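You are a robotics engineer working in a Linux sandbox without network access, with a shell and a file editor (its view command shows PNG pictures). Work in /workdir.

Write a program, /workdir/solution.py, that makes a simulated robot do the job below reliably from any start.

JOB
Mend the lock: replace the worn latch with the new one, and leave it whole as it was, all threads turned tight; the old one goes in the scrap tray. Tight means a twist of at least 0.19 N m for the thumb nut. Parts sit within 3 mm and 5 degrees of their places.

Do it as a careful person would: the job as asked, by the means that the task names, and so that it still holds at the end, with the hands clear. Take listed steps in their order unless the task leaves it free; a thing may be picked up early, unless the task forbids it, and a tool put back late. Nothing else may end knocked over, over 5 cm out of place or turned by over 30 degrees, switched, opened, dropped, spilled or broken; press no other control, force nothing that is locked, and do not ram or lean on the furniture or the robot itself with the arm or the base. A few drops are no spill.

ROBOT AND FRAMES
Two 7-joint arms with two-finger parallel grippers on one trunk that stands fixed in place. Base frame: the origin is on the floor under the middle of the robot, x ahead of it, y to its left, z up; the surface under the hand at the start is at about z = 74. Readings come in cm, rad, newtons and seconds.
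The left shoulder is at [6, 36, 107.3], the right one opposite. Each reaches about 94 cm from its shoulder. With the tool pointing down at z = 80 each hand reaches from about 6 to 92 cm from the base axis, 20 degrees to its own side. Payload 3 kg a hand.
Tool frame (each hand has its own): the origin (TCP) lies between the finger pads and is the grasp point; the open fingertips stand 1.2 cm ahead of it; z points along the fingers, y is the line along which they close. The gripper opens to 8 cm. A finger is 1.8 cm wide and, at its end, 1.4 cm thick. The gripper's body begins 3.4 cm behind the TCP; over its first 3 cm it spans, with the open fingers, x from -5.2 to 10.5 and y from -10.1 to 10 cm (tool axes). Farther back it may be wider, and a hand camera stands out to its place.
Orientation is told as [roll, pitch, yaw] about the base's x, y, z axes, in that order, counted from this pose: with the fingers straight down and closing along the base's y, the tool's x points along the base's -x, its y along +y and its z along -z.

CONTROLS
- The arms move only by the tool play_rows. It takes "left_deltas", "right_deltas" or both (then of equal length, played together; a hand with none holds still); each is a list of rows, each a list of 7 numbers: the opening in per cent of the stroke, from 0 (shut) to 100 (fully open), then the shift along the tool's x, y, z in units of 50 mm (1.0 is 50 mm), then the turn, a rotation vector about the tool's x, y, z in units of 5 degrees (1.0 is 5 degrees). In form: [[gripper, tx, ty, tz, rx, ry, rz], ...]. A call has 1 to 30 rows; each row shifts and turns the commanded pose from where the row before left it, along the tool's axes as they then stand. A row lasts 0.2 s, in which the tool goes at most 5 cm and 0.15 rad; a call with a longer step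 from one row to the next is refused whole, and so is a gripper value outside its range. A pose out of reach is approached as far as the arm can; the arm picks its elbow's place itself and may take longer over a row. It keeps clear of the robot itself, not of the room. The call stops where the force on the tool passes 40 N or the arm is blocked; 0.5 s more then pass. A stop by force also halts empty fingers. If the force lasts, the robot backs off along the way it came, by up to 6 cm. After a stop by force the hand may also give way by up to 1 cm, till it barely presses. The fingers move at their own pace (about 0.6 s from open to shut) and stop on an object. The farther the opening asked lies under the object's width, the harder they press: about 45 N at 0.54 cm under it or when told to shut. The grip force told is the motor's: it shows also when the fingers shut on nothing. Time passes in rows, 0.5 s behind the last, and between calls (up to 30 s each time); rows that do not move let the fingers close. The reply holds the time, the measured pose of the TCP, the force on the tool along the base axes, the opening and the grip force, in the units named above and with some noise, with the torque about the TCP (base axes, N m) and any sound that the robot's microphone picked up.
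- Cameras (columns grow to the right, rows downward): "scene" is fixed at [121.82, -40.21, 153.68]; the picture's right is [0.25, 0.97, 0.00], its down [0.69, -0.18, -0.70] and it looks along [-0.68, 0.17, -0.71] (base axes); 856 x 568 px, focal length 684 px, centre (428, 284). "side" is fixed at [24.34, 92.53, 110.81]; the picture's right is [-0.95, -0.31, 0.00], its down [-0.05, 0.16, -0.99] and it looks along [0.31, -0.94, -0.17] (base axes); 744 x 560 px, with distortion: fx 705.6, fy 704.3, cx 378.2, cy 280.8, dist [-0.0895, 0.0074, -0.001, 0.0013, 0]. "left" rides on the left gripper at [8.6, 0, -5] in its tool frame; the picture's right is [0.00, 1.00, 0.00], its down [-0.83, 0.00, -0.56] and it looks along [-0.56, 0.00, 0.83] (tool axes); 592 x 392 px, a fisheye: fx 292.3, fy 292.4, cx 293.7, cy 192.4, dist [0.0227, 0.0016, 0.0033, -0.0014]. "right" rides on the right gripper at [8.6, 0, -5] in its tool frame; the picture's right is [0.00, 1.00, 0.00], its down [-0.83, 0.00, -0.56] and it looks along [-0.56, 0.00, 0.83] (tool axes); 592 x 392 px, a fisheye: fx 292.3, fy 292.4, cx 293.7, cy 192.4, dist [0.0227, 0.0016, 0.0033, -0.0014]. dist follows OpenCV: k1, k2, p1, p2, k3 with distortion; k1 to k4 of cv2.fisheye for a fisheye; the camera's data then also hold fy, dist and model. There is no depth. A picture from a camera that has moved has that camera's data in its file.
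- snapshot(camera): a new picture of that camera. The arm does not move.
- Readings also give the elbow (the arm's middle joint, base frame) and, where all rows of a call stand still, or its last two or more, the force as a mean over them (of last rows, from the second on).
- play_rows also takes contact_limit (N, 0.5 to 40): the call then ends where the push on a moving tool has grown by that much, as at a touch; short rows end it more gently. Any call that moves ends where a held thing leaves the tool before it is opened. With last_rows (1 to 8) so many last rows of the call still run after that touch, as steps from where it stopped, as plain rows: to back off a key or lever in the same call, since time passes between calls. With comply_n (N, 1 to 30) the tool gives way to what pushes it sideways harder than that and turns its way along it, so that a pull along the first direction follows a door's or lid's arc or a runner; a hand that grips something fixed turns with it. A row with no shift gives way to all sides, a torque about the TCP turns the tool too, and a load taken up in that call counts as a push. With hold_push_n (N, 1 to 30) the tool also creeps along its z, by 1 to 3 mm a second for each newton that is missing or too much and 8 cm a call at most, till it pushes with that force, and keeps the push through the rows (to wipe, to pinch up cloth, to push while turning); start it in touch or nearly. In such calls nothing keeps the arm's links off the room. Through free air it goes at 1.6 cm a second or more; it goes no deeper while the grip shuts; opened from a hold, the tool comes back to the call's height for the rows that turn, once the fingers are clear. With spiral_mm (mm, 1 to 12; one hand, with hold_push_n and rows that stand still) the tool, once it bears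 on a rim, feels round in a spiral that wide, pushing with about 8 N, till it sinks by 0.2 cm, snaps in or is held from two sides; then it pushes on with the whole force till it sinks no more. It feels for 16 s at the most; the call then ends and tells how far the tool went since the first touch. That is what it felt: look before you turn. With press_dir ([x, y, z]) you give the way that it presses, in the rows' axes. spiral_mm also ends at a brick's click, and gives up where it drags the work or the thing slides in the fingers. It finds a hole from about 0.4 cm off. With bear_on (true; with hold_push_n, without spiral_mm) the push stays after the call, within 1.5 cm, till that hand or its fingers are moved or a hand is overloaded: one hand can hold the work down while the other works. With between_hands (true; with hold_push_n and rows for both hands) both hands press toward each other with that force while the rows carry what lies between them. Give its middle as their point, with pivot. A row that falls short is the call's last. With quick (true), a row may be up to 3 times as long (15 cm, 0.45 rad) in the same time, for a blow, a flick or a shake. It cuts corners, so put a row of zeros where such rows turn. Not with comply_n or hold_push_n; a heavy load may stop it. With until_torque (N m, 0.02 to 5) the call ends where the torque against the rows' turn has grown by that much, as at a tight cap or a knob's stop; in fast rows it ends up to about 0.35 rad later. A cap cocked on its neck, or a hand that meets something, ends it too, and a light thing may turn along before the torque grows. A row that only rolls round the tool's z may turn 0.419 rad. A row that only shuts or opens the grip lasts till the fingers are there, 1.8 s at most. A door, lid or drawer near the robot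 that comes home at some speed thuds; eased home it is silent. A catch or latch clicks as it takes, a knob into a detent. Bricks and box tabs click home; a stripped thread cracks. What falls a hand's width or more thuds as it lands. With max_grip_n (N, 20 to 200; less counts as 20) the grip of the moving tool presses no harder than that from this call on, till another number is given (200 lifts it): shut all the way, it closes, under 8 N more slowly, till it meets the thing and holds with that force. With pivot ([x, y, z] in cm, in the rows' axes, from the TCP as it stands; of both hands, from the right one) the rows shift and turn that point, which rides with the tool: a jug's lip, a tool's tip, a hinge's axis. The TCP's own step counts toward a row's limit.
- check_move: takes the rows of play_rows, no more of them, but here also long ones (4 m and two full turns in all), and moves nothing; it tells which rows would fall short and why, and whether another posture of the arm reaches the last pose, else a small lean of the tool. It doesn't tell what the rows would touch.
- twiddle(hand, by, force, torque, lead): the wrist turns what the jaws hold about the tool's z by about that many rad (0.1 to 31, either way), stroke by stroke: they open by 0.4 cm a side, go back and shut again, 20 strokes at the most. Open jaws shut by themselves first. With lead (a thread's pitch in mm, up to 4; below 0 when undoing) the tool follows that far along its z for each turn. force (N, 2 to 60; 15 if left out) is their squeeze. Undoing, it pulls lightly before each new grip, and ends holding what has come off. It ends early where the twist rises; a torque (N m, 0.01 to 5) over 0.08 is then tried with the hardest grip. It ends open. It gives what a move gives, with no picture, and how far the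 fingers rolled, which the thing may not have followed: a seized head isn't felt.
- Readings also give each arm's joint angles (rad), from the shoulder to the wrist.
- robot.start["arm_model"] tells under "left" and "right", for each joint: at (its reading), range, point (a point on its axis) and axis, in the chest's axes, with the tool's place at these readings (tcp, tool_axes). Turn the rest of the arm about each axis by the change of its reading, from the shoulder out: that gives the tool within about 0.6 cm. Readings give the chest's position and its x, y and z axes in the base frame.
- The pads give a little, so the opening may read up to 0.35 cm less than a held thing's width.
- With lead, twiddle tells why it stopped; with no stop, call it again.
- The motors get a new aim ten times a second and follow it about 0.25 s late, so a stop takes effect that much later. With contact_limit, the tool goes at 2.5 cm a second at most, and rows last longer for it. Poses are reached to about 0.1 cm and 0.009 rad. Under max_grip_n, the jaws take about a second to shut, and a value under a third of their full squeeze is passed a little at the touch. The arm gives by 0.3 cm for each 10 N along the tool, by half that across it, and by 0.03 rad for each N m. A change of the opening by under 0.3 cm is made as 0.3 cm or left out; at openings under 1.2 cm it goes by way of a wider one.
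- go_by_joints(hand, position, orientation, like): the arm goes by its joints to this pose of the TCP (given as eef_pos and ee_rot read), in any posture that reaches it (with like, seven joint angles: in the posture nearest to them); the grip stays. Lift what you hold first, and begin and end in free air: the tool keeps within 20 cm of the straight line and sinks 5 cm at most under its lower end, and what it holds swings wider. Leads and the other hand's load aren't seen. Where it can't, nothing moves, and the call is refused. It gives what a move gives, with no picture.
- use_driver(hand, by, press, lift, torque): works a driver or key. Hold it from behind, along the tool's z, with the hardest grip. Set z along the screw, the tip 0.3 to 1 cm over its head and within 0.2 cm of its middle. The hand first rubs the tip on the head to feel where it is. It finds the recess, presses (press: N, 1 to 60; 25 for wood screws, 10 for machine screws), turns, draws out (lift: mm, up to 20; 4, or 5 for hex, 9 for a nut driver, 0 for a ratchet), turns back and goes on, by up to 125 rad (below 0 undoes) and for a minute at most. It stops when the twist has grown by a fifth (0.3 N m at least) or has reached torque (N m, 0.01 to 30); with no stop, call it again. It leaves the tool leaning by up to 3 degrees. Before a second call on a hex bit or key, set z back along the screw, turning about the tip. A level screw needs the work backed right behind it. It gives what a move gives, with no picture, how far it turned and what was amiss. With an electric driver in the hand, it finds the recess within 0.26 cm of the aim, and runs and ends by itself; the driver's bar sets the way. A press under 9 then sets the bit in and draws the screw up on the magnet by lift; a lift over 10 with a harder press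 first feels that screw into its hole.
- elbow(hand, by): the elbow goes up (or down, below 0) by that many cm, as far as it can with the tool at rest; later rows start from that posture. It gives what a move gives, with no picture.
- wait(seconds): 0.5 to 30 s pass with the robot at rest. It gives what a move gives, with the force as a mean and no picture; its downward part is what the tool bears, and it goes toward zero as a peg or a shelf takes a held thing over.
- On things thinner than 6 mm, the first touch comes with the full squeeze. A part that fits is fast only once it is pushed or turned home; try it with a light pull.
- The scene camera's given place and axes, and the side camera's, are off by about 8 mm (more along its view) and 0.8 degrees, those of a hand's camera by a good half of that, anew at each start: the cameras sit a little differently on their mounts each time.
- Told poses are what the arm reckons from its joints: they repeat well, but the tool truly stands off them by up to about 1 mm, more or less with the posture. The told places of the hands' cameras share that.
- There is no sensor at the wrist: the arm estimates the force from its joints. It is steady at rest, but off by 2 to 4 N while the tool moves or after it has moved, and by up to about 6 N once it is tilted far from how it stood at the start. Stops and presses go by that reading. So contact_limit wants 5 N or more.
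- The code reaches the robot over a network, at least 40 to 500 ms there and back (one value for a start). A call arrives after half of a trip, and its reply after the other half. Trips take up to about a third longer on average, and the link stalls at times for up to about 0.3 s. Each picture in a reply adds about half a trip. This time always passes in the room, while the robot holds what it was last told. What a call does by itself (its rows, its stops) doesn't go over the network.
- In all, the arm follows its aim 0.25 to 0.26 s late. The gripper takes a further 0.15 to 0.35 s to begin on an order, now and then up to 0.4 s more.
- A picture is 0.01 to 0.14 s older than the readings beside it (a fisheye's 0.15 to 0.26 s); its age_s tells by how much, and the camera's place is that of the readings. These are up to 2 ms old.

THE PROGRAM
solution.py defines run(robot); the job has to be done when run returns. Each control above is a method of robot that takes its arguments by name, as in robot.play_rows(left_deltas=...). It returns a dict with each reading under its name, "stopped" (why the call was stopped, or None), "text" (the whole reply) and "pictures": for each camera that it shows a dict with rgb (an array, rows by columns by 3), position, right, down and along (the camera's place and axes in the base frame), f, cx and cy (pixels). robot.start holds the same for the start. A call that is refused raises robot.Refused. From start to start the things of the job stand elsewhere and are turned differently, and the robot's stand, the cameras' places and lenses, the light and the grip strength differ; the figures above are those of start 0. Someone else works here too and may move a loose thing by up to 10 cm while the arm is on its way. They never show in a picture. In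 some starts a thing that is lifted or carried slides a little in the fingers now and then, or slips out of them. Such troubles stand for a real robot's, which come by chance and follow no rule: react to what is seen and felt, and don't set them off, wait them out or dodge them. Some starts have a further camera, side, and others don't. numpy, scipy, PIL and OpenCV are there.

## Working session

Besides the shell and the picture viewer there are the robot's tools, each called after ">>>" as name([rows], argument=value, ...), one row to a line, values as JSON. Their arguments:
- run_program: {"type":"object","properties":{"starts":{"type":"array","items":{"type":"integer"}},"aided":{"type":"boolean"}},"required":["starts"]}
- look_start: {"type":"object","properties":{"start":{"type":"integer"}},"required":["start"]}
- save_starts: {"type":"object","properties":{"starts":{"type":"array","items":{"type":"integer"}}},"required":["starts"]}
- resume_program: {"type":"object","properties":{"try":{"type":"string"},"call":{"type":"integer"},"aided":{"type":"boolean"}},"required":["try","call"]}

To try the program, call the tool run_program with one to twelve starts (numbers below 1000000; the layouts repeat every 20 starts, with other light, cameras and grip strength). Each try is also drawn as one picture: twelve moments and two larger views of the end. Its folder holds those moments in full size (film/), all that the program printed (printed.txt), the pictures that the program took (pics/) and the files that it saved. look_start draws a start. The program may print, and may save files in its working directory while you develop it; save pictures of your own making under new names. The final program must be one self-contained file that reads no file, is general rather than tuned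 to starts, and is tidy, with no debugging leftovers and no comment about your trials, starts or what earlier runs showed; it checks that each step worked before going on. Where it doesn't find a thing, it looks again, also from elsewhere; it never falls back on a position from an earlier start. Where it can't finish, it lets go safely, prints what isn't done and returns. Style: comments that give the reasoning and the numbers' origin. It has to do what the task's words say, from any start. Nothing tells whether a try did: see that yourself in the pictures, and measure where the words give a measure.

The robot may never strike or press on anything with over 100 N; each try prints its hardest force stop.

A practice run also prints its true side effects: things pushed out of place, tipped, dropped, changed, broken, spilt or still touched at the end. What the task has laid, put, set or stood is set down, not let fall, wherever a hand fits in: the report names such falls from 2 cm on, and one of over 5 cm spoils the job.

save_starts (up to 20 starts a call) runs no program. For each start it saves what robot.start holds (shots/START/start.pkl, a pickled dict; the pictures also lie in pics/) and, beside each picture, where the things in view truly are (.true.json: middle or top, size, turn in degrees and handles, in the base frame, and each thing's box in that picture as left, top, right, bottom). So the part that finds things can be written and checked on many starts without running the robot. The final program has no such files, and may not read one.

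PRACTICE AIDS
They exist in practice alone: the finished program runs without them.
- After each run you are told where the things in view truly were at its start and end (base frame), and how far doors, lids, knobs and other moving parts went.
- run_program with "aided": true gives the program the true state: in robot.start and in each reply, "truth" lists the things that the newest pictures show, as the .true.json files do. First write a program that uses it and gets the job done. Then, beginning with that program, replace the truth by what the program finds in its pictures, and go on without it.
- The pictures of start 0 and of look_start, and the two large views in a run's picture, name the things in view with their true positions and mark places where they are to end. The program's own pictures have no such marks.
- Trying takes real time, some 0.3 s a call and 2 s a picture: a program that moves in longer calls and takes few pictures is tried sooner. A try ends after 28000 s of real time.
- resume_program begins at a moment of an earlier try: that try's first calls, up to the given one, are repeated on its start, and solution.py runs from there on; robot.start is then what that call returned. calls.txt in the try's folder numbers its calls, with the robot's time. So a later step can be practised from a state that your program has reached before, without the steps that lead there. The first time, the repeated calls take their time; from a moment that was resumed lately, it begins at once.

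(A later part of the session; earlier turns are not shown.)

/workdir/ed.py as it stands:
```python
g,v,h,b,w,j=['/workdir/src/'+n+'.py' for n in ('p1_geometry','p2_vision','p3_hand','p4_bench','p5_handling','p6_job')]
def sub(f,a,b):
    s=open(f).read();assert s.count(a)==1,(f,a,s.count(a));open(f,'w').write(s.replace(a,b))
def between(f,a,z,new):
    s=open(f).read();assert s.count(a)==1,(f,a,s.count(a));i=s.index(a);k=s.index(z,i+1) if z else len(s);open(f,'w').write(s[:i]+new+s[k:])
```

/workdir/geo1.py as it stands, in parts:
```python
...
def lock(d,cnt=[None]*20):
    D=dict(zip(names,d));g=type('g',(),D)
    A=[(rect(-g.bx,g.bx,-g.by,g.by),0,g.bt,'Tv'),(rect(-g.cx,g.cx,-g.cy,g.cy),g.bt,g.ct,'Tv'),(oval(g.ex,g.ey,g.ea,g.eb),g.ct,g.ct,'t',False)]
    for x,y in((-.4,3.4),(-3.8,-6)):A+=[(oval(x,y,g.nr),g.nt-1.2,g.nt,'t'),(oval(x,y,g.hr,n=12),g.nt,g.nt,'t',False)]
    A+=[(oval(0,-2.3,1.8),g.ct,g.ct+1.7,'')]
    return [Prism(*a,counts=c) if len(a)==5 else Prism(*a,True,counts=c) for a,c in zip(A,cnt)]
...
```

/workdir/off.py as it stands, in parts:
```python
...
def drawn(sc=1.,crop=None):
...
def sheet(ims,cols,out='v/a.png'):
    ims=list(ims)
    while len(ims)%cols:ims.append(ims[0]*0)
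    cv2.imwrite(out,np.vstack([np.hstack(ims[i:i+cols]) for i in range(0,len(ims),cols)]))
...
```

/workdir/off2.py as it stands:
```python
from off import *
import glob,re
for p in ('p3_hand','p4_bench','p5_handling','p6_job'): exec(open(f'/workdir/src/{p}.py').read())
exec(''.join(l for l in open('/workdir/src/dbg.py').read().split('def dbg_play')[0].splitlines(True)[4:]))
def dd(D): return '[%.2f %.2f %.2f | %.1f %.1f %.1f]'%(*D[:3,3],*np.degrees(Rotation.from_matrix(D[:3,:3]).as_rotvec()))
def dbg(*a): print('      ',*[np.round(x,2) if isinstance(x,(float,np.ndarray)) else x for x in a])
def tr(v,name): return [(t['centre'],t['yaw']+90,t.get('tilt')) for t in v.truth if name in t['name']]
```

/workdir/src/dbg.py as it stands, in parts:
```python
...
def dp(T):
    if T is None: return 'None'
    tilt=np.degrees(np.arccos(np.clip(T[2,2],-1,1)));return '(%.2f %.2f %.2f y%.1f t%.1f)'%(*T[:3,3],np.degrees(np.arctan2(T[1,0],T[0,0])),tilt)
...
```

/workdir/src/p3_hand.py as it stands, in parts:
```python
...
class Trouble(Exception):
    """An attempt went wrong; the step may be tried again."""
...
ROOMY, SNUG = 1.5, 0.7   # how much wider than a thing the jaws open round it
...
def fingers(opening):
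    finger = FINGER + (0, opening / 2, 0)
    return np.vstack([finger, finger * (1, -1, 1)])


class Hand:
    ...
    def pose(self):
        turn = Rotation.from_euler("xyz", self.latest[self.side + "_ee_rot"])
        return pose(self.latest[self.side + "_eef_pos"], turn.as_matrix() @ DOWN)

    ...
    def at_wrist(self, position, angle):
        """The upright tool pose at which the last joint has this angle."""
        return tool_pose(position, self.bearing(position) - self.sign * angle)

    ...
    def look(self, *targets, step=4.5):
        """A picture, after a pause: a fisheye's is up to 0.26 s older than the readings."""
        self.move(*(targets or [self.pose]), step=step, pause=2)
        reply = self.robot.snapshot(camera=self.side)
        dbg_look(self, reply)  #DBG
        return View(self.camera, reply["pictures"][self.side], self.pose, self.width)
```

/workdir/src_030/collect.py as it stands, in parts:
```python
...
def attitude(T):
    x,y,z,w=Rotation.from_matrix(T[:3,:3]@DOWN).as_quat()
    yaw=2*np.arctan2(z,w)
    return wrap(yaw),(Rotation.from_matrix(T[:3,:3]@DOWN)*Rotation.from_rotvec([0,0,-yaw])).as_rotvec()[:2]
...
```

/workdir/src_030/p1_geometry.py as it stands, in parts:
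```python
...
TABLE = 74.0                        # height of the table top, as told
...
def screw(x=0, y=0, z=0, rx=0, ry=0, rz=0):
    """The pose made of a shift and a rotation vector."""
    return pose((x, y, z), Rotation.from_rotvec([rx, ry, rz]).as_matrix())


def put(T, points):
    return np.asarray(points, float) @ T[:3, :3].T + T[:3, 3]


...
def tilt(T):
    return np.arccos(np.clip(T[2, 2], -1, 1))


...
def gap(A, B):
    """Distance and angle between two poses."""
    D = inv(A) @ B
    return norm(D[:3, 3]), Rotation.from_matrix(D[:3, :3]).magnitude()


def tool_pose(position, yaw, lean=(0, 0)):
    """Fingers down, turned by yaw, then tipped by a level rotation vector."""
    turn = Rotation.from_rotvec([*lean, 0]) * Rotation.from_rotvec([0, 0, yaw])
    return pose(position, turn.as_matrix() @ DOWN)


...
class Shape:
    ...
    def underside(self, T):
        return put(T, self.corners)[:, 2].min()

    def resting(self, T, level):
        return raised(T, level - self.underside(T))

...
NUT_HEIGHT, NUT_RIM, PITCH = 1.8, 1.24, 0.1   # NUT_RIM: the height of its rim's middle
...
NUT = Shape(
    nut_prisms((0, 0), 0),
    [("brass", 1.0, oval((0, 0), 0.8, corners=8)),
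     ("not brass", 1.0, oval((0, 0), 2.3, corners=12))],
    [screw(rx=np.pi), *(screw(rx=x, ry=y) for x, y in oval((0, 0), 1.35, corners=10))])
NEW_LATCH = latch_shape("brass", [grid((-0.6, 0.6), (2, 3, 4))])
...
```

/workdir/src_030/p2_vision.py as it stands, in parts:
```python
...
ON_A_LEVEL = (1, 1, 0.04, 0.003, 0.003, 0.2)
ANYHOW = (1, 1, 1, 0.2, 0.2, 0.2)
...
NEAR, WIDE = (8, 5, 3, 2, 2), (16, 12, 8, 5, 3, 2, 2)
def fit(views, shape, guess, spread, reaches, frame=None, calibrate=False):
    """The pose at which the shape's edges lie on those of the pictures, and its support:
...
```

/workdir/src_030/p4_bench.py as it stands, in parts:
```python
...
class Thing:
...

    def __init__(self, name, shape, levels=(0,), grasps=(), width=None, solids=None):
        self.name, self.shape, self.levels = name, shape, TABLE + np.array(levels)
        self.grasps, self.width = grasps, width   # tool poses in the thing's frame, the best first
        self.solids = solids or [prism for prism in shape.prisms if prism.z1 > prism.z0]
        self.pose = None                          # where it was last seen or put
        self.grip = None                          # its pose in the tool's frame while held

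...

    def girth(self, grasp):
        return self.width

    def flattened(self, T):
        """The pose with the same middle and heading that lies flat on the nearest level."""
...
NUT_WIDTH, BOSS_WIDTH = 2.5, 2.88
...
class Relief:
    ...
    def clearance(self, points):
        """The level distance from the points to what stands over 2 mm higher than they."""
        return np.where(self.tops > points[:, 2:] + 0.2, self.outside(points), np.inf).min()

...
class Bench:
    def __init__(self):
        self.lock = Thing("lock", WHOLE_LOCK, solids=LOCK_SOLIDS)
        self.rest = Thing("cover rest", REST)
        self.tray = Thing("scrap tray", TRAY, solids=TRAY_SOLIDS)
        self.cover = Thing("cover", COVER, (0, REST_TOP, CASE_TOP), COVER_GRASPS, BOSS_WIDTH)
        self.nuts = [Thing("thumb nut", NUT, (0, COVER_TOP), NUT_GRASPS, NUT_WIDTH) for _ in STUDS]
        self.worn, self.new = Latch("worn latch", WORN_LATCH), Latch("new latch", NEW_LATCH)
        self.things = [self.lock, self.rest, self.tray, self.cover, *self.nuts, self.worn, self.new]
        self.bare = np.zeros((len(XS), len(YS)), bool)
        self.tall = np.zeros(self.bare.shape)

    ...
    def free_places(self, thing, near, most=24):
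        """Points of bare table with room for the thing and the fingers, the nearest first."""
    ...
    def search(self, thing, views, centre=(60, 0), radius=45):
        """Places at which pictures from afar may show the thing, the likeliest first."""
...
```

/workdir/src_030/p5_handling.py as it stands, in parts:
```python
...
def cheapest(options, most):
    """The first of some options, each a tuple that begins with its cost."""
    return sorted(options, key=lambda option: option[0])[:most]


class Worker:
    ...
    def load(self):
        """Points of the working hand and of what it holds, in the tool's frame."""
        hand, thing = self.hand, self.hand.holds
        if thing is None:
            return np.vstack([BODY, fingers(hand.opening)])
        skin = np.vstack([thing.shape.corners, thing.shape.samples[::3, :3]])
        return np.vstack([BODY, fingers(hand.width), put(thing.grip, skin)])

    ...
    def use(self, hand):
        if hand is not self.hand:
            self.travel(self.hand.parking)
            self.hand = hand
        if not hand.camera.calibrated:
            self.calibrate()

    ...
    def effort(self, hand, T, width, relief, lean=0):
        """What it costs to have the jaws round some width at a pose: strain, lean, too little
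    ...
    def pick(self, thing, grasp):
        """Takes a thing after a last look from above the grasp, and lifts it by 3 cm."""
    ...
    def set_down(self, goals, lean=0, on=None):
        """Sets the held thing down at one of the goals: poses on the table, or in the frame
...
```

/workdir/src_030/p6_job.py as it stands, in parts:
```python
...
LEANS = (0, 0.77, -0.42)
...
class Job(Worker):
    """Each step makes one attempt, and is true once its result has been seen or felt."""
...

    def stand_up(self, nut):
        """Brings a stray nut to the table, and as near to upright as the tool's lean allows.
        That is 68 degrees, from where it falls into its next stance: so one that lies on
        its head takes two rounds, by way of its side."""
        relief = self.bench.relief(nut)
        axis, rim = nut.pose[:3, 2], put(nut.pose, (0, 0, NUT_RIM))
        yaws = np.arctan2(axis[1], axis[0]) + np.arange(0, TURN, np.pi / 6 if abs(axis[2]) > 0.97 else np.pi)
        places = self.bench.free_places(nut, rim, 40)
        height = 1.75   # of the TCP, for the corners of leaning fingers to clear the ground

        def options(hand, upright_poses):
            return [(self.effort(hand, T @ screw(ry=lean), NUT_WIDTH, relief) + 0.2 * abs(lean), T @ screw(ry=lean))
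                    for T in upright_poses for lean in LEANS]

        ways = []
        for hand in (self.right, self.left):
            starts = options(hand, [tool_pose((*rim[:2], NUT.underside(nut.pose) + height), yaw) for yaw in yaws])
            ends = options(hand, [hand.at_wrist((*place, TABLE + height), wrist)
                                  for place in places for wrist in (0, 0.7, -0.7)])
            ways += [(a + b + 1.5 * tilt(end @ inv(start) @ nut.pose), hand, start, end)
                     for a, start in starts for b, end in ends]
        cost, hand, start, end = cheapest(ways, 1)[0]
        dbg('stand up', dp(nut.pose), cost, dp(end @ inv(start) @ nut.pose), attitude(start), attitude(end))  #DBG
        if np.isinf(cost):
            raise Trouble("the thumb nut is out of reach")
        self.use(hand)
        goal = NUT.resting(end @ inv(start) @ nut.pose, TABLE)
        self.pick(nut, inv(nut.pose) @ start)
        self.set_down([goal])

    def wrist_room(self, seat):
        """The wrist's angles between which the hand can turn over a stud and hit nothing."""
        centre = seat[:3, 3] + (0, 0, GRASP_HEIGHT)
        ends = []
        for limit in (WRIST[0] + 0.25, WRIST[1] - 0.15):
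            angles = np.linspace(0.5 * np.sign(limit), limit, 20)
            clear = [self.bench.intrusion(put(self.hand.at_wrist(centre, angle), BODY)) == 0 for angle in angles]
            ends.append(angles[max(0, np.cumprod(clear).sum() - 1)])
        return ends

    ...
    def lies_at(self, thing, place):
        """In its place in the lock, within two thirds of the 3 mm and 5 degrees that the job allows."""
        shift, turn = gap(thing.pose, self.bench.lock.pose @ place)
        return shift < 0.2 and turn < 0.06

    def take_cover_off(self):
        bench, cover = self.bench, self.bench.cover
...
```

```bash
cd /workdir && cat > t17.py <<'E'
from off2 import *
B=Bench();B.lock.pose=screw(59,-6,74);B.cover.pose=screw(62,-30.5,75.15)
vs=[look('runs/032_start150',k) for k in (48,49)]
e=screw(61.2,-2.9,76.2)
ims=[]
T,s=fit(vs,NEW_LATCH,e,ANYHOW,WIDE);print(dp(T),s);ims+=drawn(3,(700,520))
T,s=fit(vs,NEW_LATCH,e,ON_A_LEVEL,NEAR);print(dp(T),s);ims+=drawn(3,(700,520))
sheet(ims,2)
E
python3 t17.py; for d in runs/02[4-9]* runs/03*; do [ -f $d/log.txt ] && awk -v d=$d '/STEP fit the new/{f=1} /STEP put the cover/{if(f)print d, e, "|", fl; f=0} f&&/expected new/{e=$0} f&&/ flat /{fl=$0}' $d/log.txt; done | awk '{print substr($1,6), $9,$10,$11, "|", $(NF-2),$(NF-1),$NF}' | paste - - 
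```

```text
(61.41 -2.92 76.21 y-0.5 t6.3) 0.6857142857142857
(61.30 -2.93 76.20 y0.6 t0.0) 0.5923566878980892
025_start101 y-0.3 t0.0) 0.771 | y-0.3 t0.0) 0.771	025_start102 y-0.0 t0.0) 0.854 | y-0.0 t0.0) 0.854
025_start104 y-0.1 t0.0) 0.809 | y-0.1 t0.0) 0.809	025_start105 y-0.1 t0.0) 0.775 | y-0.1 t0.0) 0.775
025_start108 y-0.1 t0.0) 0.85 | y-0.1 t0.0) 0.85	025_start109 y0.6 t0.0) 0.809 | y0.6 t0.0) 0.809
030_start130 y-0.6 t7.2) 0.768 | y0.0 t0.0) 0.704	030_start131 y-0.6 t6.9) 0.794 | y-0.3 t0.0) 0.787
030_start132 y-0.3 t1.7) 0.835 | y-0.3 t0.0) 0.821	030_start133 y-0.1 t0.0) 0.825 | y-0.1 t0.0) 0.825
030_start134 y0.5 t0.0) 0.881 | y0.5 t0.0) 0.881	030_start135 y0.3 t1.6) 0.799 | y0.0 t0.0) 0.746
030_start136 y-0.5 t6.1) 0.705 | y0.5 t0.0) 0.675	030_start137 y-0.2 t0.0) 0.834 | y-0.2 t0.0) 0.834
030_start138 y-0.6 t7.0) 0.778 | y0.1 t0.0) 0.739	030_start139 y-0.3 t7.7) 0.67 | y0.3 t0.0) 0.661
030_start140 y0.2 t0.0) 0.811 | y0.2 t0.0) 0.811	030_start141 y-0.5 t7.7) 0.797 | y0.1 t0.0) 0.736
031_start142 y0.4 t0.0) 0.809 | y0.4 t0.0) 0.809	031_start143 y0.2 t6.9) 0.819 | y0.5 t0.0) 0.761
031_start144 y0.1 t0.0) 0.793 | y0.2 t0.0) 0.793	031_start145 y-0.1 t0.0) 0.779 | y-0.1 t0.0) 0.779
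031_start146 y0.4 t0.0) 0.863 | y0.4 t0.0) 0.863	031_start147 y0.1 t0.0) 0.805 | y0.1 t0.0) 0.805
031_start148 y-0.2 t1.4) 0.844 | y0.2 t0.0) 0.803	031_start149 y-0.4 t0.0) 0.723 | y-0.4 t0.0) 0.723
032_start151 y-0.7 t7.4) 0.794 | y-0.1 t0.0) 0.739	032_start152 y0.2 t0.8) 0.835 | y-0.2 t0.0) 0.785
032_start154 y-0.2 t0.0) 0.861 | y-0.2 t0.0) 0.861	032_start160 y-0.1 t0.0) 0.838 | y-0.1 t0.0) 0.838
```

View /workdir/v/a.png

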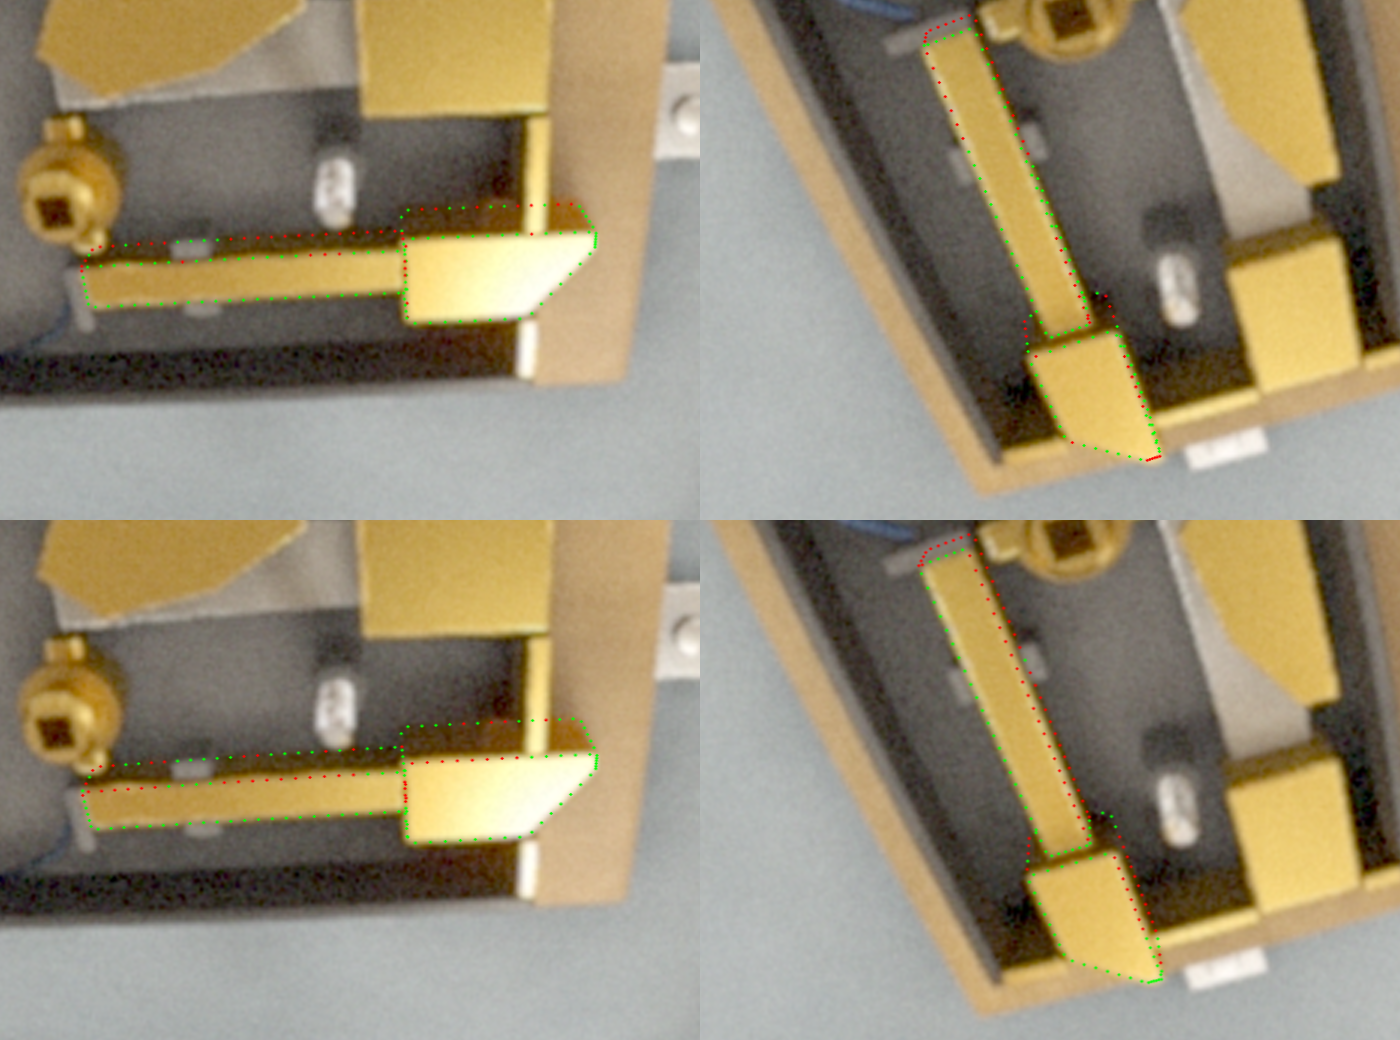

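```bash
cd /workdir && cat > t18.py <<'E'
import re,glob,collections
R=collections.defaultdict(list)
for f in sorted(glob.glob('runs/02[2-9]*/log.txt')+glob.glob('runs/03*/log.txt')):
    last=None;step=''
    for l in open(f):
        if ' STEP ' in l: step=l.split('STEP')[1].strip()
        m=re.search(r'(expected|searched) (.*?) \((\S+) (\S+) (\S+) y(\S+) t(\S+)\) (\S+)',l)
        if m: last=(m[2],float(m[5]),float(m[7]),float(m[8]))
        m=re.search(r' flat \((\S+) (\S+) (\S+) y(\S+) t(\S+)\) (\S+)',l)
        if m and last and last[2]<12:
            R[(last[0],round(float(m[3]),0))].append((round(last[3]-float(m[6]),3),last[2],round(last[3],2),f[5:-8],l.split()[0]))
for k,v in sorted(R.items()):
    v=[x for x in v if not ('start150' in x[3] and k==('new latch',76))]
    v.sort(reverse=True);print(k,len(v),'minmerit',min(x[2] for x in v));print('    ',v[:5])
E
python3 t18.py
```

```text
('cover', 75.0) 138 minmerit 0.88
     [(0.495, 3.7, 0.95, '023_start41', '765.8'), (0.442, 3.6, 0.93, '023_start41', '488.7'), (0.432, 3.7, 0.94, '022_start48', '429.4'), (0.425, 3.7, 0.93, '023_start41', '627.6'), (0.416, 3.7, 0.92, '022_start41', '390.7')]
('cover', 78.0) 115 minmerit 0.81
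     [(0.548, 11.1, 0.91, '032_start152', '551.2'), (0.477, 9.7, 0.88, '031_start146', '911.3'), (0.45, 10.9, 0.86, '032_start152', '538.1'), (0.399, 3.6, 0.89, '031_start145', '663.4'), (0.282, 3.8, 0.84, '031_start145', '650.5')]
('cover rest', 74.0) 75 minmerit 0.5
     [(0.077, 0.2, 0.92, '027_start100', '378.9'), (0.05, 0.3, 0.87, '030_start138', '362.8'), (0.041, 0.3, 0.82, '030_start136', '362.3'), (0.035, 0.1, 0.84, '030_start134', '428.9'), (0.031, 0.8, 0.5, '023_start48', '456.0')]
('new latch', 74.0) 410 minmerit 0.67
     [(0.283, 10.8, 0.94, '032_start151', '707.8'), (0.239, 3.3, 0.95, '028_start118', '1210.2'), (0.223, 9.2, 0.9, '026_start110', '633.5'), (0.149, 3.3, 0.91, '028_start118', '1192.7'), (0.136, 1.2, 0.92, '027_start114', '2033.1')]
('new latch', 76.0) 569 minmerit 0.54
     [(0.682, 6.2, 0.87, '029_start119', '2157.4'), (0.598, 7.3, 0.93, '029_start119', '2183.1'), (0.554, 7.7, 0.9, '029_start119', '2174.7'), (0.552, 0.4, 0.95, '026_start111', '2477.3'), (0.543, 3.8, 0.87, '027_start115', '1074.4')]
('scrap tray', 74.0) 230 minmerit 0.61
     [(0.289, 0.7, 0.9, '027_start114', '453.8'), (0.256, 4.0, 0.68, '030_start130', '519.7'), (0.254, 0.8, 0.84, '030_start133', '559.0'), (0.25, 0.7, 0.81, '023_start50', '533.0'), (0.241, 0.6, 0.86, '027_start116', '469.3')]
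('thumb nut', 74.0) 204 minmerit 0.69
     [(0.117, 1.4, 0.88, '030_start141', '421.4'), (0.102, 1.1, 0.92, '029_start119', '185.2'), (0.101, 1.3, 0.87, '030_start141', '746.4'), (0.101, 1.2, 0.91, '029_start119', '330.5'), (0.086, 1.8, 0.82, '032_start150', '336.1')]
('thumb nut', 78.0) 161 minmerit 0.81
     [(0.484, 1.9, 0.81, '030_start141', '369.4'), (0.071, 2.0, 0.93, '028_start121', '62.3'), (0.054, 4.1, 0.86, '030_start136', '60.3'), (0.047, 3.0, 0.89, '026_start113', '62.2'), (0.039, 1.7, 0.86, '030_start130', '204.8')]
('worn latch', 74.0) 85 minmerit 0.78
     [(0.235, 0.6, 0.81, '028_start118', '498.4'), (0.097, 1.0, 0.85, '022_start47', '484.1'), (0.06, 2.3, 0.86, '031_start145', '497.5'), (0.054, 2.6, 0.83, '027_start112', '592.4'), (0.053, 0.8, 0.91, '025_start105', '505.6')]
('worn latch', 76.0) 94 minmerit 0.7
     [(0.083, 2.4, 0.77, '031_start148', '456.1'), (0.082, 2.6, 0.76, '022_start50', '522.1'), (0.074, 1.2, 0.83, '026_start114', '1155.2'), (0.071, 1.5, 0.83, '026_start114', '1027.2'), (0.06, 3.6, 0.83, '026_start114', '769.4')]
```

```bash
cd /workdir && cat > t19.py <<'E'
import re,glob,numpy as np
L=[];C=[]
for f in sorted(glob.glob('runs/02[2-9]*/log.txt')+glob.glob('runs/03*/log.txt')):
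    step='';lock=None;name=''
    for l in open(f):
        if ' STEP ' in l: step=l.split('STEP')[1].strip()
        m=re.search(r'calibrated right \((\S+) (\S+) (\S+) y(\S+) t',l)
        if m: lock=np.array([float(x) for x in m.groups()])
        m=re.search(r'expected (.*?) \(',l)
        if m:name=m[1]
        m=re.search(r' flat \((\S+) (\S+) (\S+) y(\S+) t(\S+)\) (\S+)',l)
        if m and lock is not None:
            p=np.array([float(x) for x in m.groups()[:4]]);a=np.radians(lock[3]);R=np.array([[np.cos(a),-np.sin(a)],[np.sin(a),np.cos(a)]])
            if step=='fit the new latch' and name=='new latch':
                d=p-np.r_[lock[:2]+R@(2.2,3.2),lock[2]+2.2,lock[3]]
                if np.linalg.norm(d[:3])<.5 and float(m[6])>.5: L.append((np.linalg.norm(d[:3]).round(2),*d.round(2),f[5:-8],l.split()[0]))
            if step=='put the cover on' and name=='cover':
                d=p-np.r_[lock[:2],lock[2]+4,lock[3]]
                if np.linalg.norm(d[:3])<.5: C.append((np.linalg.norm(d[:3]).round(2),*d.round(2),m[6],f[5:-8],l.split()[0]))
for X in (L,C):
    X.sort(reverse=True);print(len(X),np.percentile([x[0] for x in X],[50,90,97]),np.mean([x[1:5] for x in X],0).round(2),np.std([x[1:5] for x in X],0).round(2))
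    for x in X[:14]:print('  ',*x)
E
python3 t19.py
```

```text
82 [0.09 0.29 0.3 ] [0.05 0.02 0.02 0.2 ] [0.04 0.13 0.02 0.3 ]
   0.32 0.04 0.32 0.03 0.4 031_start142 681.1
   0.3 0.06 0.29 -0.02 -0.1 022_start52 850.5
   0.3 0.05 0.3 -0.02 0.2 022_start52 751.0
   0.3 0.02 0.29 0.03 0.2 031_start146 654.0
   0.29 0.07 0.28 -0.02 0.3 022_start52 919.1
   0.29 0.07 0.28 -0.02 0.2 022_start52 796.3
   0.29 0.07 0.28 -0.02 0.1 022_start52 865.4
   0.29 0.05 0.28 -0.02 -0.0 022_start52 765.9
   0.29 0.04 0.29 -0.02 0.1 022_start52 781.4
   0.29 -0.01 0.29 -0.02 -0.8 022_start52 725.1
   0.28 0.08 0.27 -0.02 0.1 022_start52 812.1
   0.28 0.05 0.27 -0.02 0.1 022_start52 896.8
   0.28 0.04 0.28 -0.02 -0.0 022_start52 828.0
   0.27 0.07 0.26 -0.02 -0.0 022_start52 881.0
40 [0.07 0.09 0.1 ] [0.04 0.01 0.02 0.16] [0.07 0.04 0.02 1.42]
   0.39 0.39 -0.03 0.03 9.0 0.399 031_start146 911.3
   0.1 0.09 0.03 0.01 -0.1 0.835 030_start140 618.9
   0.1 0.08 0.05 0.02 0.0 0.892 030_start137 595.7
   0.09 0.08 0.0 0.05 -0.1 0.867 032_start152 998.4
   0.09 0.05 0.07 0.01 -0.1 0.895 030_start138 614.3
   0.09 0.05 0.06 0.04 -0.1 0.844 030_start141 737.5
   0.09 0.04 0.08 0.02 0.1 0.835 025_start108 570.3
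   0.09 0.04 -0.07 0.03 -0.1 0.878 025_start101 681.5
   0.08 0.06 0.05 0.0 -0.3 0.854 023_start52 924.1
   0.08 0.05 0.06 0.01 -0.2 0.838 025_start109 602.9
   0.08 0.05 -0.05 0.03 0.3 0.88 030_start130 674.9
   0.08 0.0 0.08 -0.02 0.1 0.818 022_start47 660.6
   0.07 0.07 0.0 0.02 0.0 0.846 031_start149 894.8
   0.07 0.06 0.02 -0.03 -0.3 0.834 030_start134 709.5
```

```bash
cd /workdir && python3 - <<'E'
from ed import *
sub(j,'''        """In its place in the lock, within two thirds of the 3 mm and 5 degrees that the job allows."""
        shift, turn = gap(thing.pose, self.bench.lock.pose @ place)
        return shift < 0.2 and turn < 0.06
''','''        """In its place in the lock, within two thirds of the 3 mm and 5 degrees that the job allows.
        A latch's small roll is left out: its seat allows none, and a pixel of glare feigns 0.1."""
        shift, turn = gap(thing.squared, self.bench.lock.pose @ place)
        return shift < 0.2 and turn < 0.06 and tilt(thing.pose) < 0.2
''')
E
for s in 152 153; do grep -E 'chart|calibrated' runs/032_start$s/log.txt | cut -c1-250; grep -E 'stand up|LOOK|TROUBLE' runs/032_start$s/log.txt | tail -9 | cut -c1-230; done; cat x_slip.py; cat t12.py
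```

```text
  15.9 chart lock(59.20 -16.19 73.99 y-0.6 t0.0) cover rest(61.51 -40.06 74.00 y-0.7 t0.0) scrap tray(74.49 8.94 74.00 y146.1 t0.0) coverNone thumb nutNone thumb nutNone worn latchNone new latch(59.20 13.18 74.00 y145.5 t0.0)
  47.3 calibrated right (58.96 -15.97 73.97 y0.1 t0.1) [0.92, 0.92, 0.92, 0.92, 0.92, 0.92, 0.92, 0.62, 0.62, 0.62, 0.62, 0.62, 0.62, 0.62] [-0.04 0.39 -0.53 | 0.4 -0.2 -0.3]
 431.4 calibrated left (59.00 -16.02 73.97 y0.0 t0.0) [0.87, 0.87, 0.87, 0.87, 0.87, 0.87, 0.87] [0.34 -0.19 -0.41 | -0.5 -0.1 0.1]
1971.3   #894 LOOK 151 new l[61.2, -12.8, 77.0] y0.0 t0 lock [59.0, -16.1, 79.0] y-1.0 t0 thumb[50.3, -10.9, 75.3] y88.0 t90 thumb[43.9, -22.0, 74.9] y265.0 t0 worn [74.2, 8.8, 75.2] y-48.0 t0 scrap[74.2, 8.9, 75.5] y-34.0 t0 cove
1971.3 stand up (50.26 -11.75 75.20 y-1.3 t88.3) 98.505 (43.98 -10.00 74.41 y76.0 t20.1) (np.float64(-1.5909136096172416), array([-0.41991501,  0.00844869])) (np.float64(-0.18045659752216459), array([0.13819866, 0.75749662]))
1987.3   #899 LOOK 152 new l[61.2, -12.8, 77.0] y0.0 t0 lock [59.0, -16.1, 79.0] y-1.0 t0 thumb[50.3, -10.9, 75.3] y88.0 t90 thumb[43.9, -22.0, 74.9] y265.0 t0 worn [74.2, 8.8, 75.2] y-48.0 t0 scrap[74.2, 8.9, 75.5] y-34.0 t0 cove
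1996.1 TROUBLE the thumb nut gave the fingers no hold
2014.7   #912 LOOK 153 new l[61.2, -12.8, 77.0] y0.0 t0 lock [59.0, -16.1, 79.0] y-1.0 t0 thumb[50.3, -10.9, 75.3] y88.0 t90 thumb[43.9, -22.0, 74.9] y265.0 t0 worn [74.2, 8.8, 75.2] y-48.0 t0 scrap[74.2, 8.9, 75.5] y-34.0 t0 cove
2018.8   #914 LOOK 154 new l[61.2, -12.8, 77.0] y0.0 t0 lock [59.0, -16.1, 79.0] y-1.0 t0 thumb[50.3, -10.9, 75.3] y88.0 t90 thumb[43.9, -22.0, 74.9] y265.0 t0 worn [74.2, 8.8, 75.2] y-48.0 t0 cover[62.0, -40.5, 74.6] y0.0 t0 scra
2018.8 stand up (50.25 -11.76 75.26 y-1.0 t88.0) 101.516 (43.98 -10.00 74.41 y76.5 t19.8) (np.float64(-1.5855944932319836), array([-0.41995401,  0.006215  ])) (np.float64(-0.18045659752216459), array([0.13819866, 0.75749662]))
2034.6   #919 LOOK 155 new l[61.2, -12.8, 77.0] y0.0 t0 lock [59.0, -16.1, 79.0] y-1.0 t0 thumb[50.3, -10.9, 75.3] y88.0 t90 thumb[43.9, -22.0, 74.9] y265.0 t0 worn [74.2, 8.8, 75.2] y-48.0 t0 scrap[74.2, 8.9, 75.5] y-34.0 t0 cove
2042.7 TROUBLE the thumb nut gave the fingers no hold
  14.8 chart lock(59.10 -11.71 74.01 y-0.1 t0.0) cover rest(62.00 -36.61 74.00 y-0.3 t0.0) scrap tray(58.70 17.28 73.99 y18.7 t0.0) coverNone thumb nutNone thumb nutNone worn latchNone new latch(39.75 -4.93 74.00 y-38.9 t0.0)
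  43.0 calibrated right (58.97 -11.00 74.03 y0.0 t0.1) [0.91, 0.91, 0.91, 0.91, 0.91, 0.91, 0.91, 0.61, 0.61, 0.61, 0.6, 0.6, 0.6, 0.61] [0.65 -0.43 0.25 | -0.4 0.3 0.0]
 704.8   #429 LOOK 80 new l[39.7, -4.3, 74.8] y-39.0 t0 lock [59.0, -11.0, 79.0] y0.0 t0 thumb[50.1, -1.7, 75.1] y-18.0 t51 thumb[55.2, -17.0, 79.2] y0.0 t0 worn [61.2, -7.8, 77.0] y0.0 t0 scrap[58.5, 17.9, 75.5] y199.0 t0 cover[6
 704.8 stand up (49.52 -2.23 74.72 y-23.1 t52.3) 98.331 (49.55 4.98 74.35 y-48.8 t28.3) (np.float64(0.6669823279817764), array([0., 0.])) (np.float64(0.050232057202225455), array([ 0.02108859, -0.41947023]))
 709.3   #432 LOOK 81 new l[39.7, -4.3, 74.8] y-39.0 t0 lock [59.0, -11.0, 79.0] y0.0 t0 thumb[50.1, -1.7, 75.1] y-18.0 t51 thumb[55.2, -17.0, 79.2] y0.0 t0 worn [61.2, -7.8, 77.0] y0.0 t0 scrap[58.5, 17.9, 75.5] y199.0 t0 cover[6
 717.5 TROUBLE the thumb nut gave the fingers no hold
 725.1   #443 LOOK 82 new l[39.7, -4.3, 74.8] y-39.0 t0 lock [59.0, -11.0, 79.0] y0.0 t0 thumb[50.1, -1.7, 75.1] y-18.0 t51 thumb[55.2, -17.0, 79.2] y0.0 t0 worn [61.2, -7.8, 77.0] y0.0 t0 scrap[58.5, 17.9, 75.5] y199.0 t0 cover[6
 728.7   #445 LOOK 83 new l[39.7, -4.3, 74.8] y-39.0 t0 lock [59.0, -11.0, 79.0] y0.0 t0 thumb[50.1, -1.7, 75.1] y-18.0 t51 thumb[55.2, -17.0, 79.2] y0.0 t0 worn [61.2, -7.8, 77.0] y0.0 t0 scrap[58.5, 17.9, 75.5] y199.0 t0 cover[6
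 728.7 stand up (49.53 -2.19 74.61 y-22.8 t52.0) 103.895 (49.56 4.98 74.35 y-48.5 t28.0) (np.float64(0.6653088603155446), array([0., 0.])) (np.float64(0.050232057202225455), array([ 0.02108859, -0.41947023]))
 733.2   #448 LOOK 84 new l[39.7, -4.3, 74.8] y-39.0 t0 lock [59.0, -11.0, 79.0] y0.0 t0 thumb[50.1, -1.7, 75.1] y-18.0 t51 thumb[55.2, -17.0, 79.2] y0.0 t0 worn [61.2, -7.8, 77.0] y0.0 t0 scrap[58.5, 17.9, 75.5] y199.0 t0 cover[6
 741.2 TROUBLE the thumb nut gave the fingers no hold

_play=Hand.play;_S={'cur':None,'left':None,'n':{}}
def _slip_play(self,rows,**o):
    if 'rng' not in _S:_S['rng']=np.random.default_rng(int(abs(sum(self.robot.start['right_eef_pos']))*1000)+SEED)
    R=_S['rng'];t=self.holds
    if t is not _S['cur']:
        _S['cur']=t;_S['left']=None
        if t and _S['n'].get(t.name,0)<MOST[t.name] and R.random()<.6:_S['left']=int(R.integers(3,32))
    if t and _S['left'] is not None and not o and len(rows)>4 and self.pose[2,3]>77:
        if _S['left']<len(rows)-3:
            i=_S['left'];op=100*(self.width+.9)/8;_S['n'][t.name]=_S['n'].get(t.name,0)+1
            rr=rows[:i]+[[op,*r[1:]] for r in rows[i:i+3]]+[[op,0,0,0,0,0,0]]*2
            self.holds=None;_play(self,rr);self.holds=t;dbg('DROP',t.name);_S['left']=None
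            return _play(self,[self.row()])
        _S['left']-=len(rows)-3
    return _play(self,rows,**o)
Hand.play=_slip_play
SEED=0;MOST={'thumb nut':3,'cover':2,'worn latch':1,'new latch':2}
from off2 import *
import time
B=Bench()
B.lock.pose=screw(59,-15,74);B.cover.pose=screw(62,-40,75.15);B.worn.pose=B.lock.pose@LATCH_SEAT;B.tray.pose=screw(74,9,74,rz=.5);B.rest.pose=screw(62,-40,74)
for n,y in zip(B.nuts,(-13,-22)):n.pose=screw(44,y,74)
for k in (76,79,82,85):
    B.new.pose=screw(60.87,-12.64,77.0,rz=np.radians(-5))@screw(rx=np.radians(10))
    B.recognise(B.new,look('runs/022_start52',k))
B.new.pose=screw(50,10,74)
R=B.relief(B.worn)
for gr in B.worn.grasps[:54:2]: print(gr[1,3].round(1),B.worn.girth(gr).round(2),*[R.clearance(put(B.worn.pose@gr,fingers(B.worn.girth(gr)+m))).round(2) for m in (SNUG,ROOMY)],end=' | ')
print(len(places_in_tray(B.worn)))
class Rb:
    start=pickle.load(open(glob.glob('shots/*/start.pkl')[0],'rb'))
J=Job(Rb);J.bench=B;B.bare[:]=True
t=time.time();R.vacant(1);print(time.time()-t)
for tr_ in ((74,9),(90,10),(60,45),(85,-30)):
    B.tray.pose=screw(*tr_,74,rz=.5)
    t=time.time();J.plan(B.worn,[B.tray.pose@p for p in places_in_tray(B.worn)],[J.right,J.left],B.worn.grasps,.35);print(time.time()-t)
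for p in ((50,10,0),(50,10,3),(60,35,0),(45,-30,2)):
    B.new.pose=screw(*p[:2],74,rz=p[2])
    t=time.time();J.plan(B.new,[B.lock.pose@LATCH_SEAT],[J.right],B.new.grasps[:1],0);print(time.time()-t)
B.tray.pose=screw(86.4,13.3,74)
for p in ((81.65,.5,0),(81.65,.5,1.5),(86,3,2.5)):
    B.worn.pose=screw(*p[:2],74,rz=p[2])
    t=time.time();J.plan(B.worn,[B.tray.pose@p for p in places_in_tray(B.worn)],[J.right,J.left],B.worn.grasps,.35);print(time.time()-t)
B.tray.pose=screw(74,9,74);B.worn.pose=None
for k in range(4):
    B.new.pose=screw(50,10,74)@B.new.stances[k]
    t=time.time();c,h,p=J.plan_roll(B.new,B.new.pose);print(k,c,h.side,dp(p[0]),dp(p[-1]),B.new.shape.underside(B.new.pose),time.time()-t)
```

```bash
cd /workdir && python3 - <<'E'
from ed import *
between(j,'    def stand_up(self, nut):','    def wrist_room',
'''    def stand_up(self, nut):
        """Brings a stray nut to the table, and as near to upright as the tool's lean allows.
        That is 68 degrees, from where it falls into its next stance: so one that lies on
        its head takes two rounds, by way of its side. Only for lack of room is it taken
        off the pads' middle, or other than across its rim."""
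        relief = self.bench.relief(nut)
        axis, rim = nut.pose[:3, 2], put(nut.pose, (0, 0, NUT_RIM))
        places = self.bench.free_places(nut, rim, 40)
        height = 1.75   # of the TCP, for the corners of leaning fingers to clear the ground
        starts = []
        for turn, aside, lean in itertools.product(np.arange(24) * np.pi / 12, (0, 0.6, -0.6), LEANS):
            T = tool_pose((*rim[:2], NUT.underside(nut.pose) + height), np.arctan2(axis[1], axis[0]) + turn)
            across = put(inv(T) @ nut.pose, NUT.corners)[:, 1]
            price = 3 * (abs(T[:3, 1] @ axis) > 0.15) + 2 * abs(aside) + 0.2 * abs(lean)
            starts.append((price, T @ screw(aside, (across.min() + across.max()) / 2, ry=lean), np.ptp(across)))
        ways = []
        for hand in (self.right, self.left):
            ends = []
            for lean in LEANS:
                poses = [hand.at_wrist((*place, TABLE + height), wrist) @ screw(ry=lean)
                         for place in places for wrist in (0, 0.7, -0.7)]
                ends += cheapest([(self.effort(hand, T, NUT_WIDTH, relief) + 0.2 * abs(lean), T) for T in poses], 1)
            for price, start, girth in starts:
                price += self.effort(hand, start, girth, relief)
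                ways += [(price + cost + 1.5 * tilt(end @ inv(start) @ nut.pose), hand, start, end)
                         for cost, end in ends]
        cost, hand, start, end = cheapest(ways, 1)[0]
        dbg('stand up', dp(nut.pose), cost, dp(end @ inv(start) @ nut.pose), hand.side, start[:3, 3], 'askew', abs(start[:3, 1] @ axis), attitude(start)[0], attitude(start)[1], attitude(end)[1])  #DBG
        if np.isinf(cost):
            raise Trouble("the thumb nut is out of reach")
        self.use(hand)
        goal = NUT.resting(end @ inv(start) @ nut.pose, TABLE)
        self.pick(nut, inv(nut.pose) @ start)
        self.set_down([goal])

''')
sub(b,'''    def girth(self, grasp):
        return self.width
''','''    def girth(self, grasp):
        """How wide it is between the jaws: all of it, unless it is taken by a handle."""
        return self.handle or np.ptp(self.shape.corners @ grasp[:3, 1])
''')
sub(b,"grasps=(), width=None, solids=None","grasps=(), handle=None, solids=None")
sub(b,"self.grasps, self.width = grasps, width   # tool poses in the thing's frame, the best first",
      "self.grasps, self.handle = grasps, handle   # tool poses in the thing's frame, the best first")
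sub(b,"self.pose = None                          # where","self.pose = None                            # where")
sub(b,"self.grip = None                          # its","self.grip = None                            # its")
sub(b,'NUT_GRASPS, NUT_WIDTH) for','NUT_GRASPS) for')
E
grep -n '\.width' src/p[456]*.py | grep -v 'hand.width'; cat x_drop.py; cat build.py
cat > t20.py <<'E'
from off2 import *
class Rb:
    start=pickle.load(open(glob.glob('shots/*/start.pkl')[0],'rb'))
J=Job(Rb);B=J.bench;B.bare[:]=True
B.lock.pose=screw(59,-16,74);B.cover.pose=B.lock.pose@screw(z=4)
J.use=lambda h:None;J.pick=lambda n,g:print('    room',B.relief(n).clearance(put(n.pose@g,fingers(n.girth(g)+SNUG))).round(2),'girth',n.girth(g).round(2));J.set_down=lambda g:None
n=B.nuts[0]
for tl in (90,55,180):
  for az in (0,45,90,135,180) if tl<180 else (0,):
    T=NUT.resting(screw(45,-12,74,rz=np.radians(az))@screw(ry=np.radians(tl)),74)
    for g_ in (0.05,6):
        n.pose=screw(52-g_-put(T,NUT.corners)[:,0].max())@T
        if g_>1 and az not in (0,90):continue
        print(tl,az,g_);t=time.time();J.stand_up(n)
print(time.time()-t)
E
python3 t20.py | cut -c1-220
```

```text
def _do(self):
    b=self.bench;R=np.random.default_rng(int(abs(sum(self.right.robot.start['right_eef_pos']))*1000)+SEED)
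    for s in [(self.look_over,),(self.take_nut_off,0),(self.take_nut_off,1),(self.take_cover_off,),(self.scrap_worn_latch,),(self.fit_new_latch,)]: self.persist(*s)
    res=[]
    def drop():
        self.locate(b.new)
        if not self.lies_at(b.new,LATCH_SEAT): return True
        self.fetch(b.new,[b.lock.pose@LATCH_SEAT],[self.right],b.new.grasps[:1]);h=self.hand
        while True:
            G=b.lock.pose@screw(R.uniform(-10,10),R.uniform(-5,15),0,rz=R.normal(0,.2 if R.random()<.6 else .8));T=G@inv(b.new.grip)
            T=raised(T,max(b.relief(b.new).depth(put(T,self.load()),2.2)+1.8,R.uniform(3,7)))
            if h.strain(T)<1.5:break
        self.travel(T);b.new.pose=h.pose@b.new.grip;h.holds=None;h.opening=2
        d=R.normal(0,1.2,2);h.play([h.row((*d,0))]*3);h.jaws(0);dbg('DROP',dp(b.new.pose));self.let_go()
        return True
    for n in range(N):
        self.failed_grasps=[];self.persist(drop);t0=_T['t']
        try:self.persist(self.fit_new_latch)
        except Stuck: res.append('STUCK');break
        res.append(int(_T['t']-t0));dbg('RECOVERED',res[-1])
    _print(res)
_print=print;print=lambda *a:None
Job.do=_do;SEED=2;N=10
import sys,re
final=len(sys.argv)>1 and sys.argv[1]=='final'
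P=['p0_doc','p1_geometry','p2_vision','p3_hand','p4_bench','p5_handling','p6_job']
s=''.join(open(f'/workdir/src/{p}.py').read() for p in P)
if final: s=''.join(l for l in s.splitlines(True) if not l.rstrip().endswith('#DBG'))
else: s+='\n'+open('/workdir/src/dbg.py').read()+(open(sys.argv[1]).read() if len(sys.argv)>1 else '')
compile(s,'solution.py','exec');open('/workdir/solution.py','w').write(s);print(len(s.splitlines()),'lines')
90 0 0.05
       stand up (50.15 -12.00 75.26 y0.0 t90.0) 9.94 (41.01 -16.00 74.42 y169.6 t21.8) right [ 51.39 -12.    75.75] askew 0.0 -3.14 [-0.    0.42] [0.14 0.76]
    room 0.3 girth 2.52
90 0 6
       stand up (44.20 -12.00 75.26 y0.0 t90.0) 1.81 (43.07 -4.00 74.80 y0.0 t65.9) right [ 45.44 -12.    75.75] askew 0.0 0.0 [0. 0.] [ 0.   -0.42]
    room 5.66 girth 2.52
90 45 0.05
       stand up (49.81 -12.00 75.26 y45.0 t90.0) 5.42 (43.40 -4.77 74.95 y0.0 t73.2) right [ 50.69 -11.23  75.75] askew 0.71 -0.0 [0. 0.] [ 0.   -0.42]
    room 0.41 girth 2.72
90 90 0.05
       stand up (50.69 -12.00 75.26 y90.0 t90.0) 5.78 (44.55 -7.72 75.26 y127.4 t90.0) right [ 50.69 -11.1   75.75] askew 1.0 -0.0 [0. 0.] [0. 0.]
    room 0.41 girth 1.8
90 90 6
       stand up (44.74 -12.00 75.26 y90.0 t90.0) 1.81 (43.07 -4.00 74.80 y0.0 t65.9) right [ 44.74 -10.76  75.75] askew 0.0 1.57 [0. 0.] [ 0.   -0.42]
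    room 4.25 girth 2.52
90 135 0.05
       stand up (51.36 -12.00 75.26 y135.0 t90.0) 5.7 (45.17 -7.08 75.26 y172.4 t90.0) right [ 50.49 -11.23  75.75] askew 0.71 -0.0 [0. 0.] [0. 0.]
    room 0.61 girth 2.72
90 180 0.05
       stand up (51.95 -12.00 75.26 y180.0 t90.0) 2.45 (43.77 -4.00 73.86 y0.0 t21.8) right [ 50.11 -12.    75.75] askew 0.0 -3.14 [-0.   -0.77] [ 0.   -0.42]
    room 0.37 girth 2.52
55 0 0.05
       stand up (49.78 -12.00 74.68 y0.0 t55.0) 2.32 (44.06 -4.00 74.60 y0.0 t30.9) right [ 50.19 -12.    75.75] askew 0.0 0.0 [0. 0.] [ 0.   -0.42]
    room 0.91 girth 2.52
55 0 6
       stand up (43.83 -12.00 74.68 y0.0 t55.0) 0.89 (43.51 -4.00 74.36 y0.0 t30.9) right [ 44.84 -12.    75.75] askew 0.0 0.0 [0. 0.] [ 0.   -0.42]
    room 6.26 girth 2.52
55 45 0.05
       stand up (49.91 -12.00 74.68 y45.0 t55.0) 4.54 (43.78 -4.68 74.48 y29.9 t40.5) right [ 50.63 -11.32  75.75] askew 0.58 -0.0 [0. 0.] [ 0.   -0.42]
    room 0.47 girth 2.72
55 90 0.05
       stand up (50.69 -12.00 74.68 y90.0 t55.0) 4.86 (44.52 -7.67 74.68 y127.4 t55.0) right [ 50.69 -11.15  75.75] askew 0.82 -0.0 [0. 0.] [0. 0.]
    room 0.41 girth 2.65
55 90 6
       stand up (44.74 -12.00 74.68 y90.0 t55.0) 0.89 (43.51 -4.00 74.36 y0.0 t30.9) right [ 44.74 -10.98  75.75] askew 0.0 1.57 [0. 0.] [ 0.   -0.42]
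    room 4.25 girth 2.52
55 135 0.05
       stand up (51.27 -12.00 74.68 y135.0 t55.0) 4.81 (44.98 -7.11 74.68 y172.4 t55.0) right [ 50.56 -11.32  75.75] askew 0.58 -0.0 [0. 0.] [0. 0.]
    room 0.54 girth 2.72
55 180 0.05
       stand up (51.47 -12.00 74.68 y180.0 t55.0) 1.39 (44.39 -6.70 74.36 y-142.6 t30.9) right [ 50.46 -12.    75.75] askew 0.0 -0.0 [-0.   -0.42] [0. 0.]
    room 0.21 girth 2.52
180 0 0.05
       stand up (50.69 -12.00 75.80 y180.0 t180.0) 4.79 (43.73 -4.00 75.21 y0.0 t111.8) right [ 50.09 -12.    75.75] askew 0.0 -3.14 [-0.   -0.77] [ 0.   -0.42]
    room 0.39 girth 2.52
180 0 6
       stand up (44.74 -12.00 75.80 y180.0 t180.0) 3.17 (43.95 -4.00 75.77 y0.0 t111.8) right [ 44.74 -12.    75.75] askew 0.0 -3.14 [-0.   -0.77] [ 0.   -0.42]
    room 5.74 girth 2.52
0.6670434474945068
```

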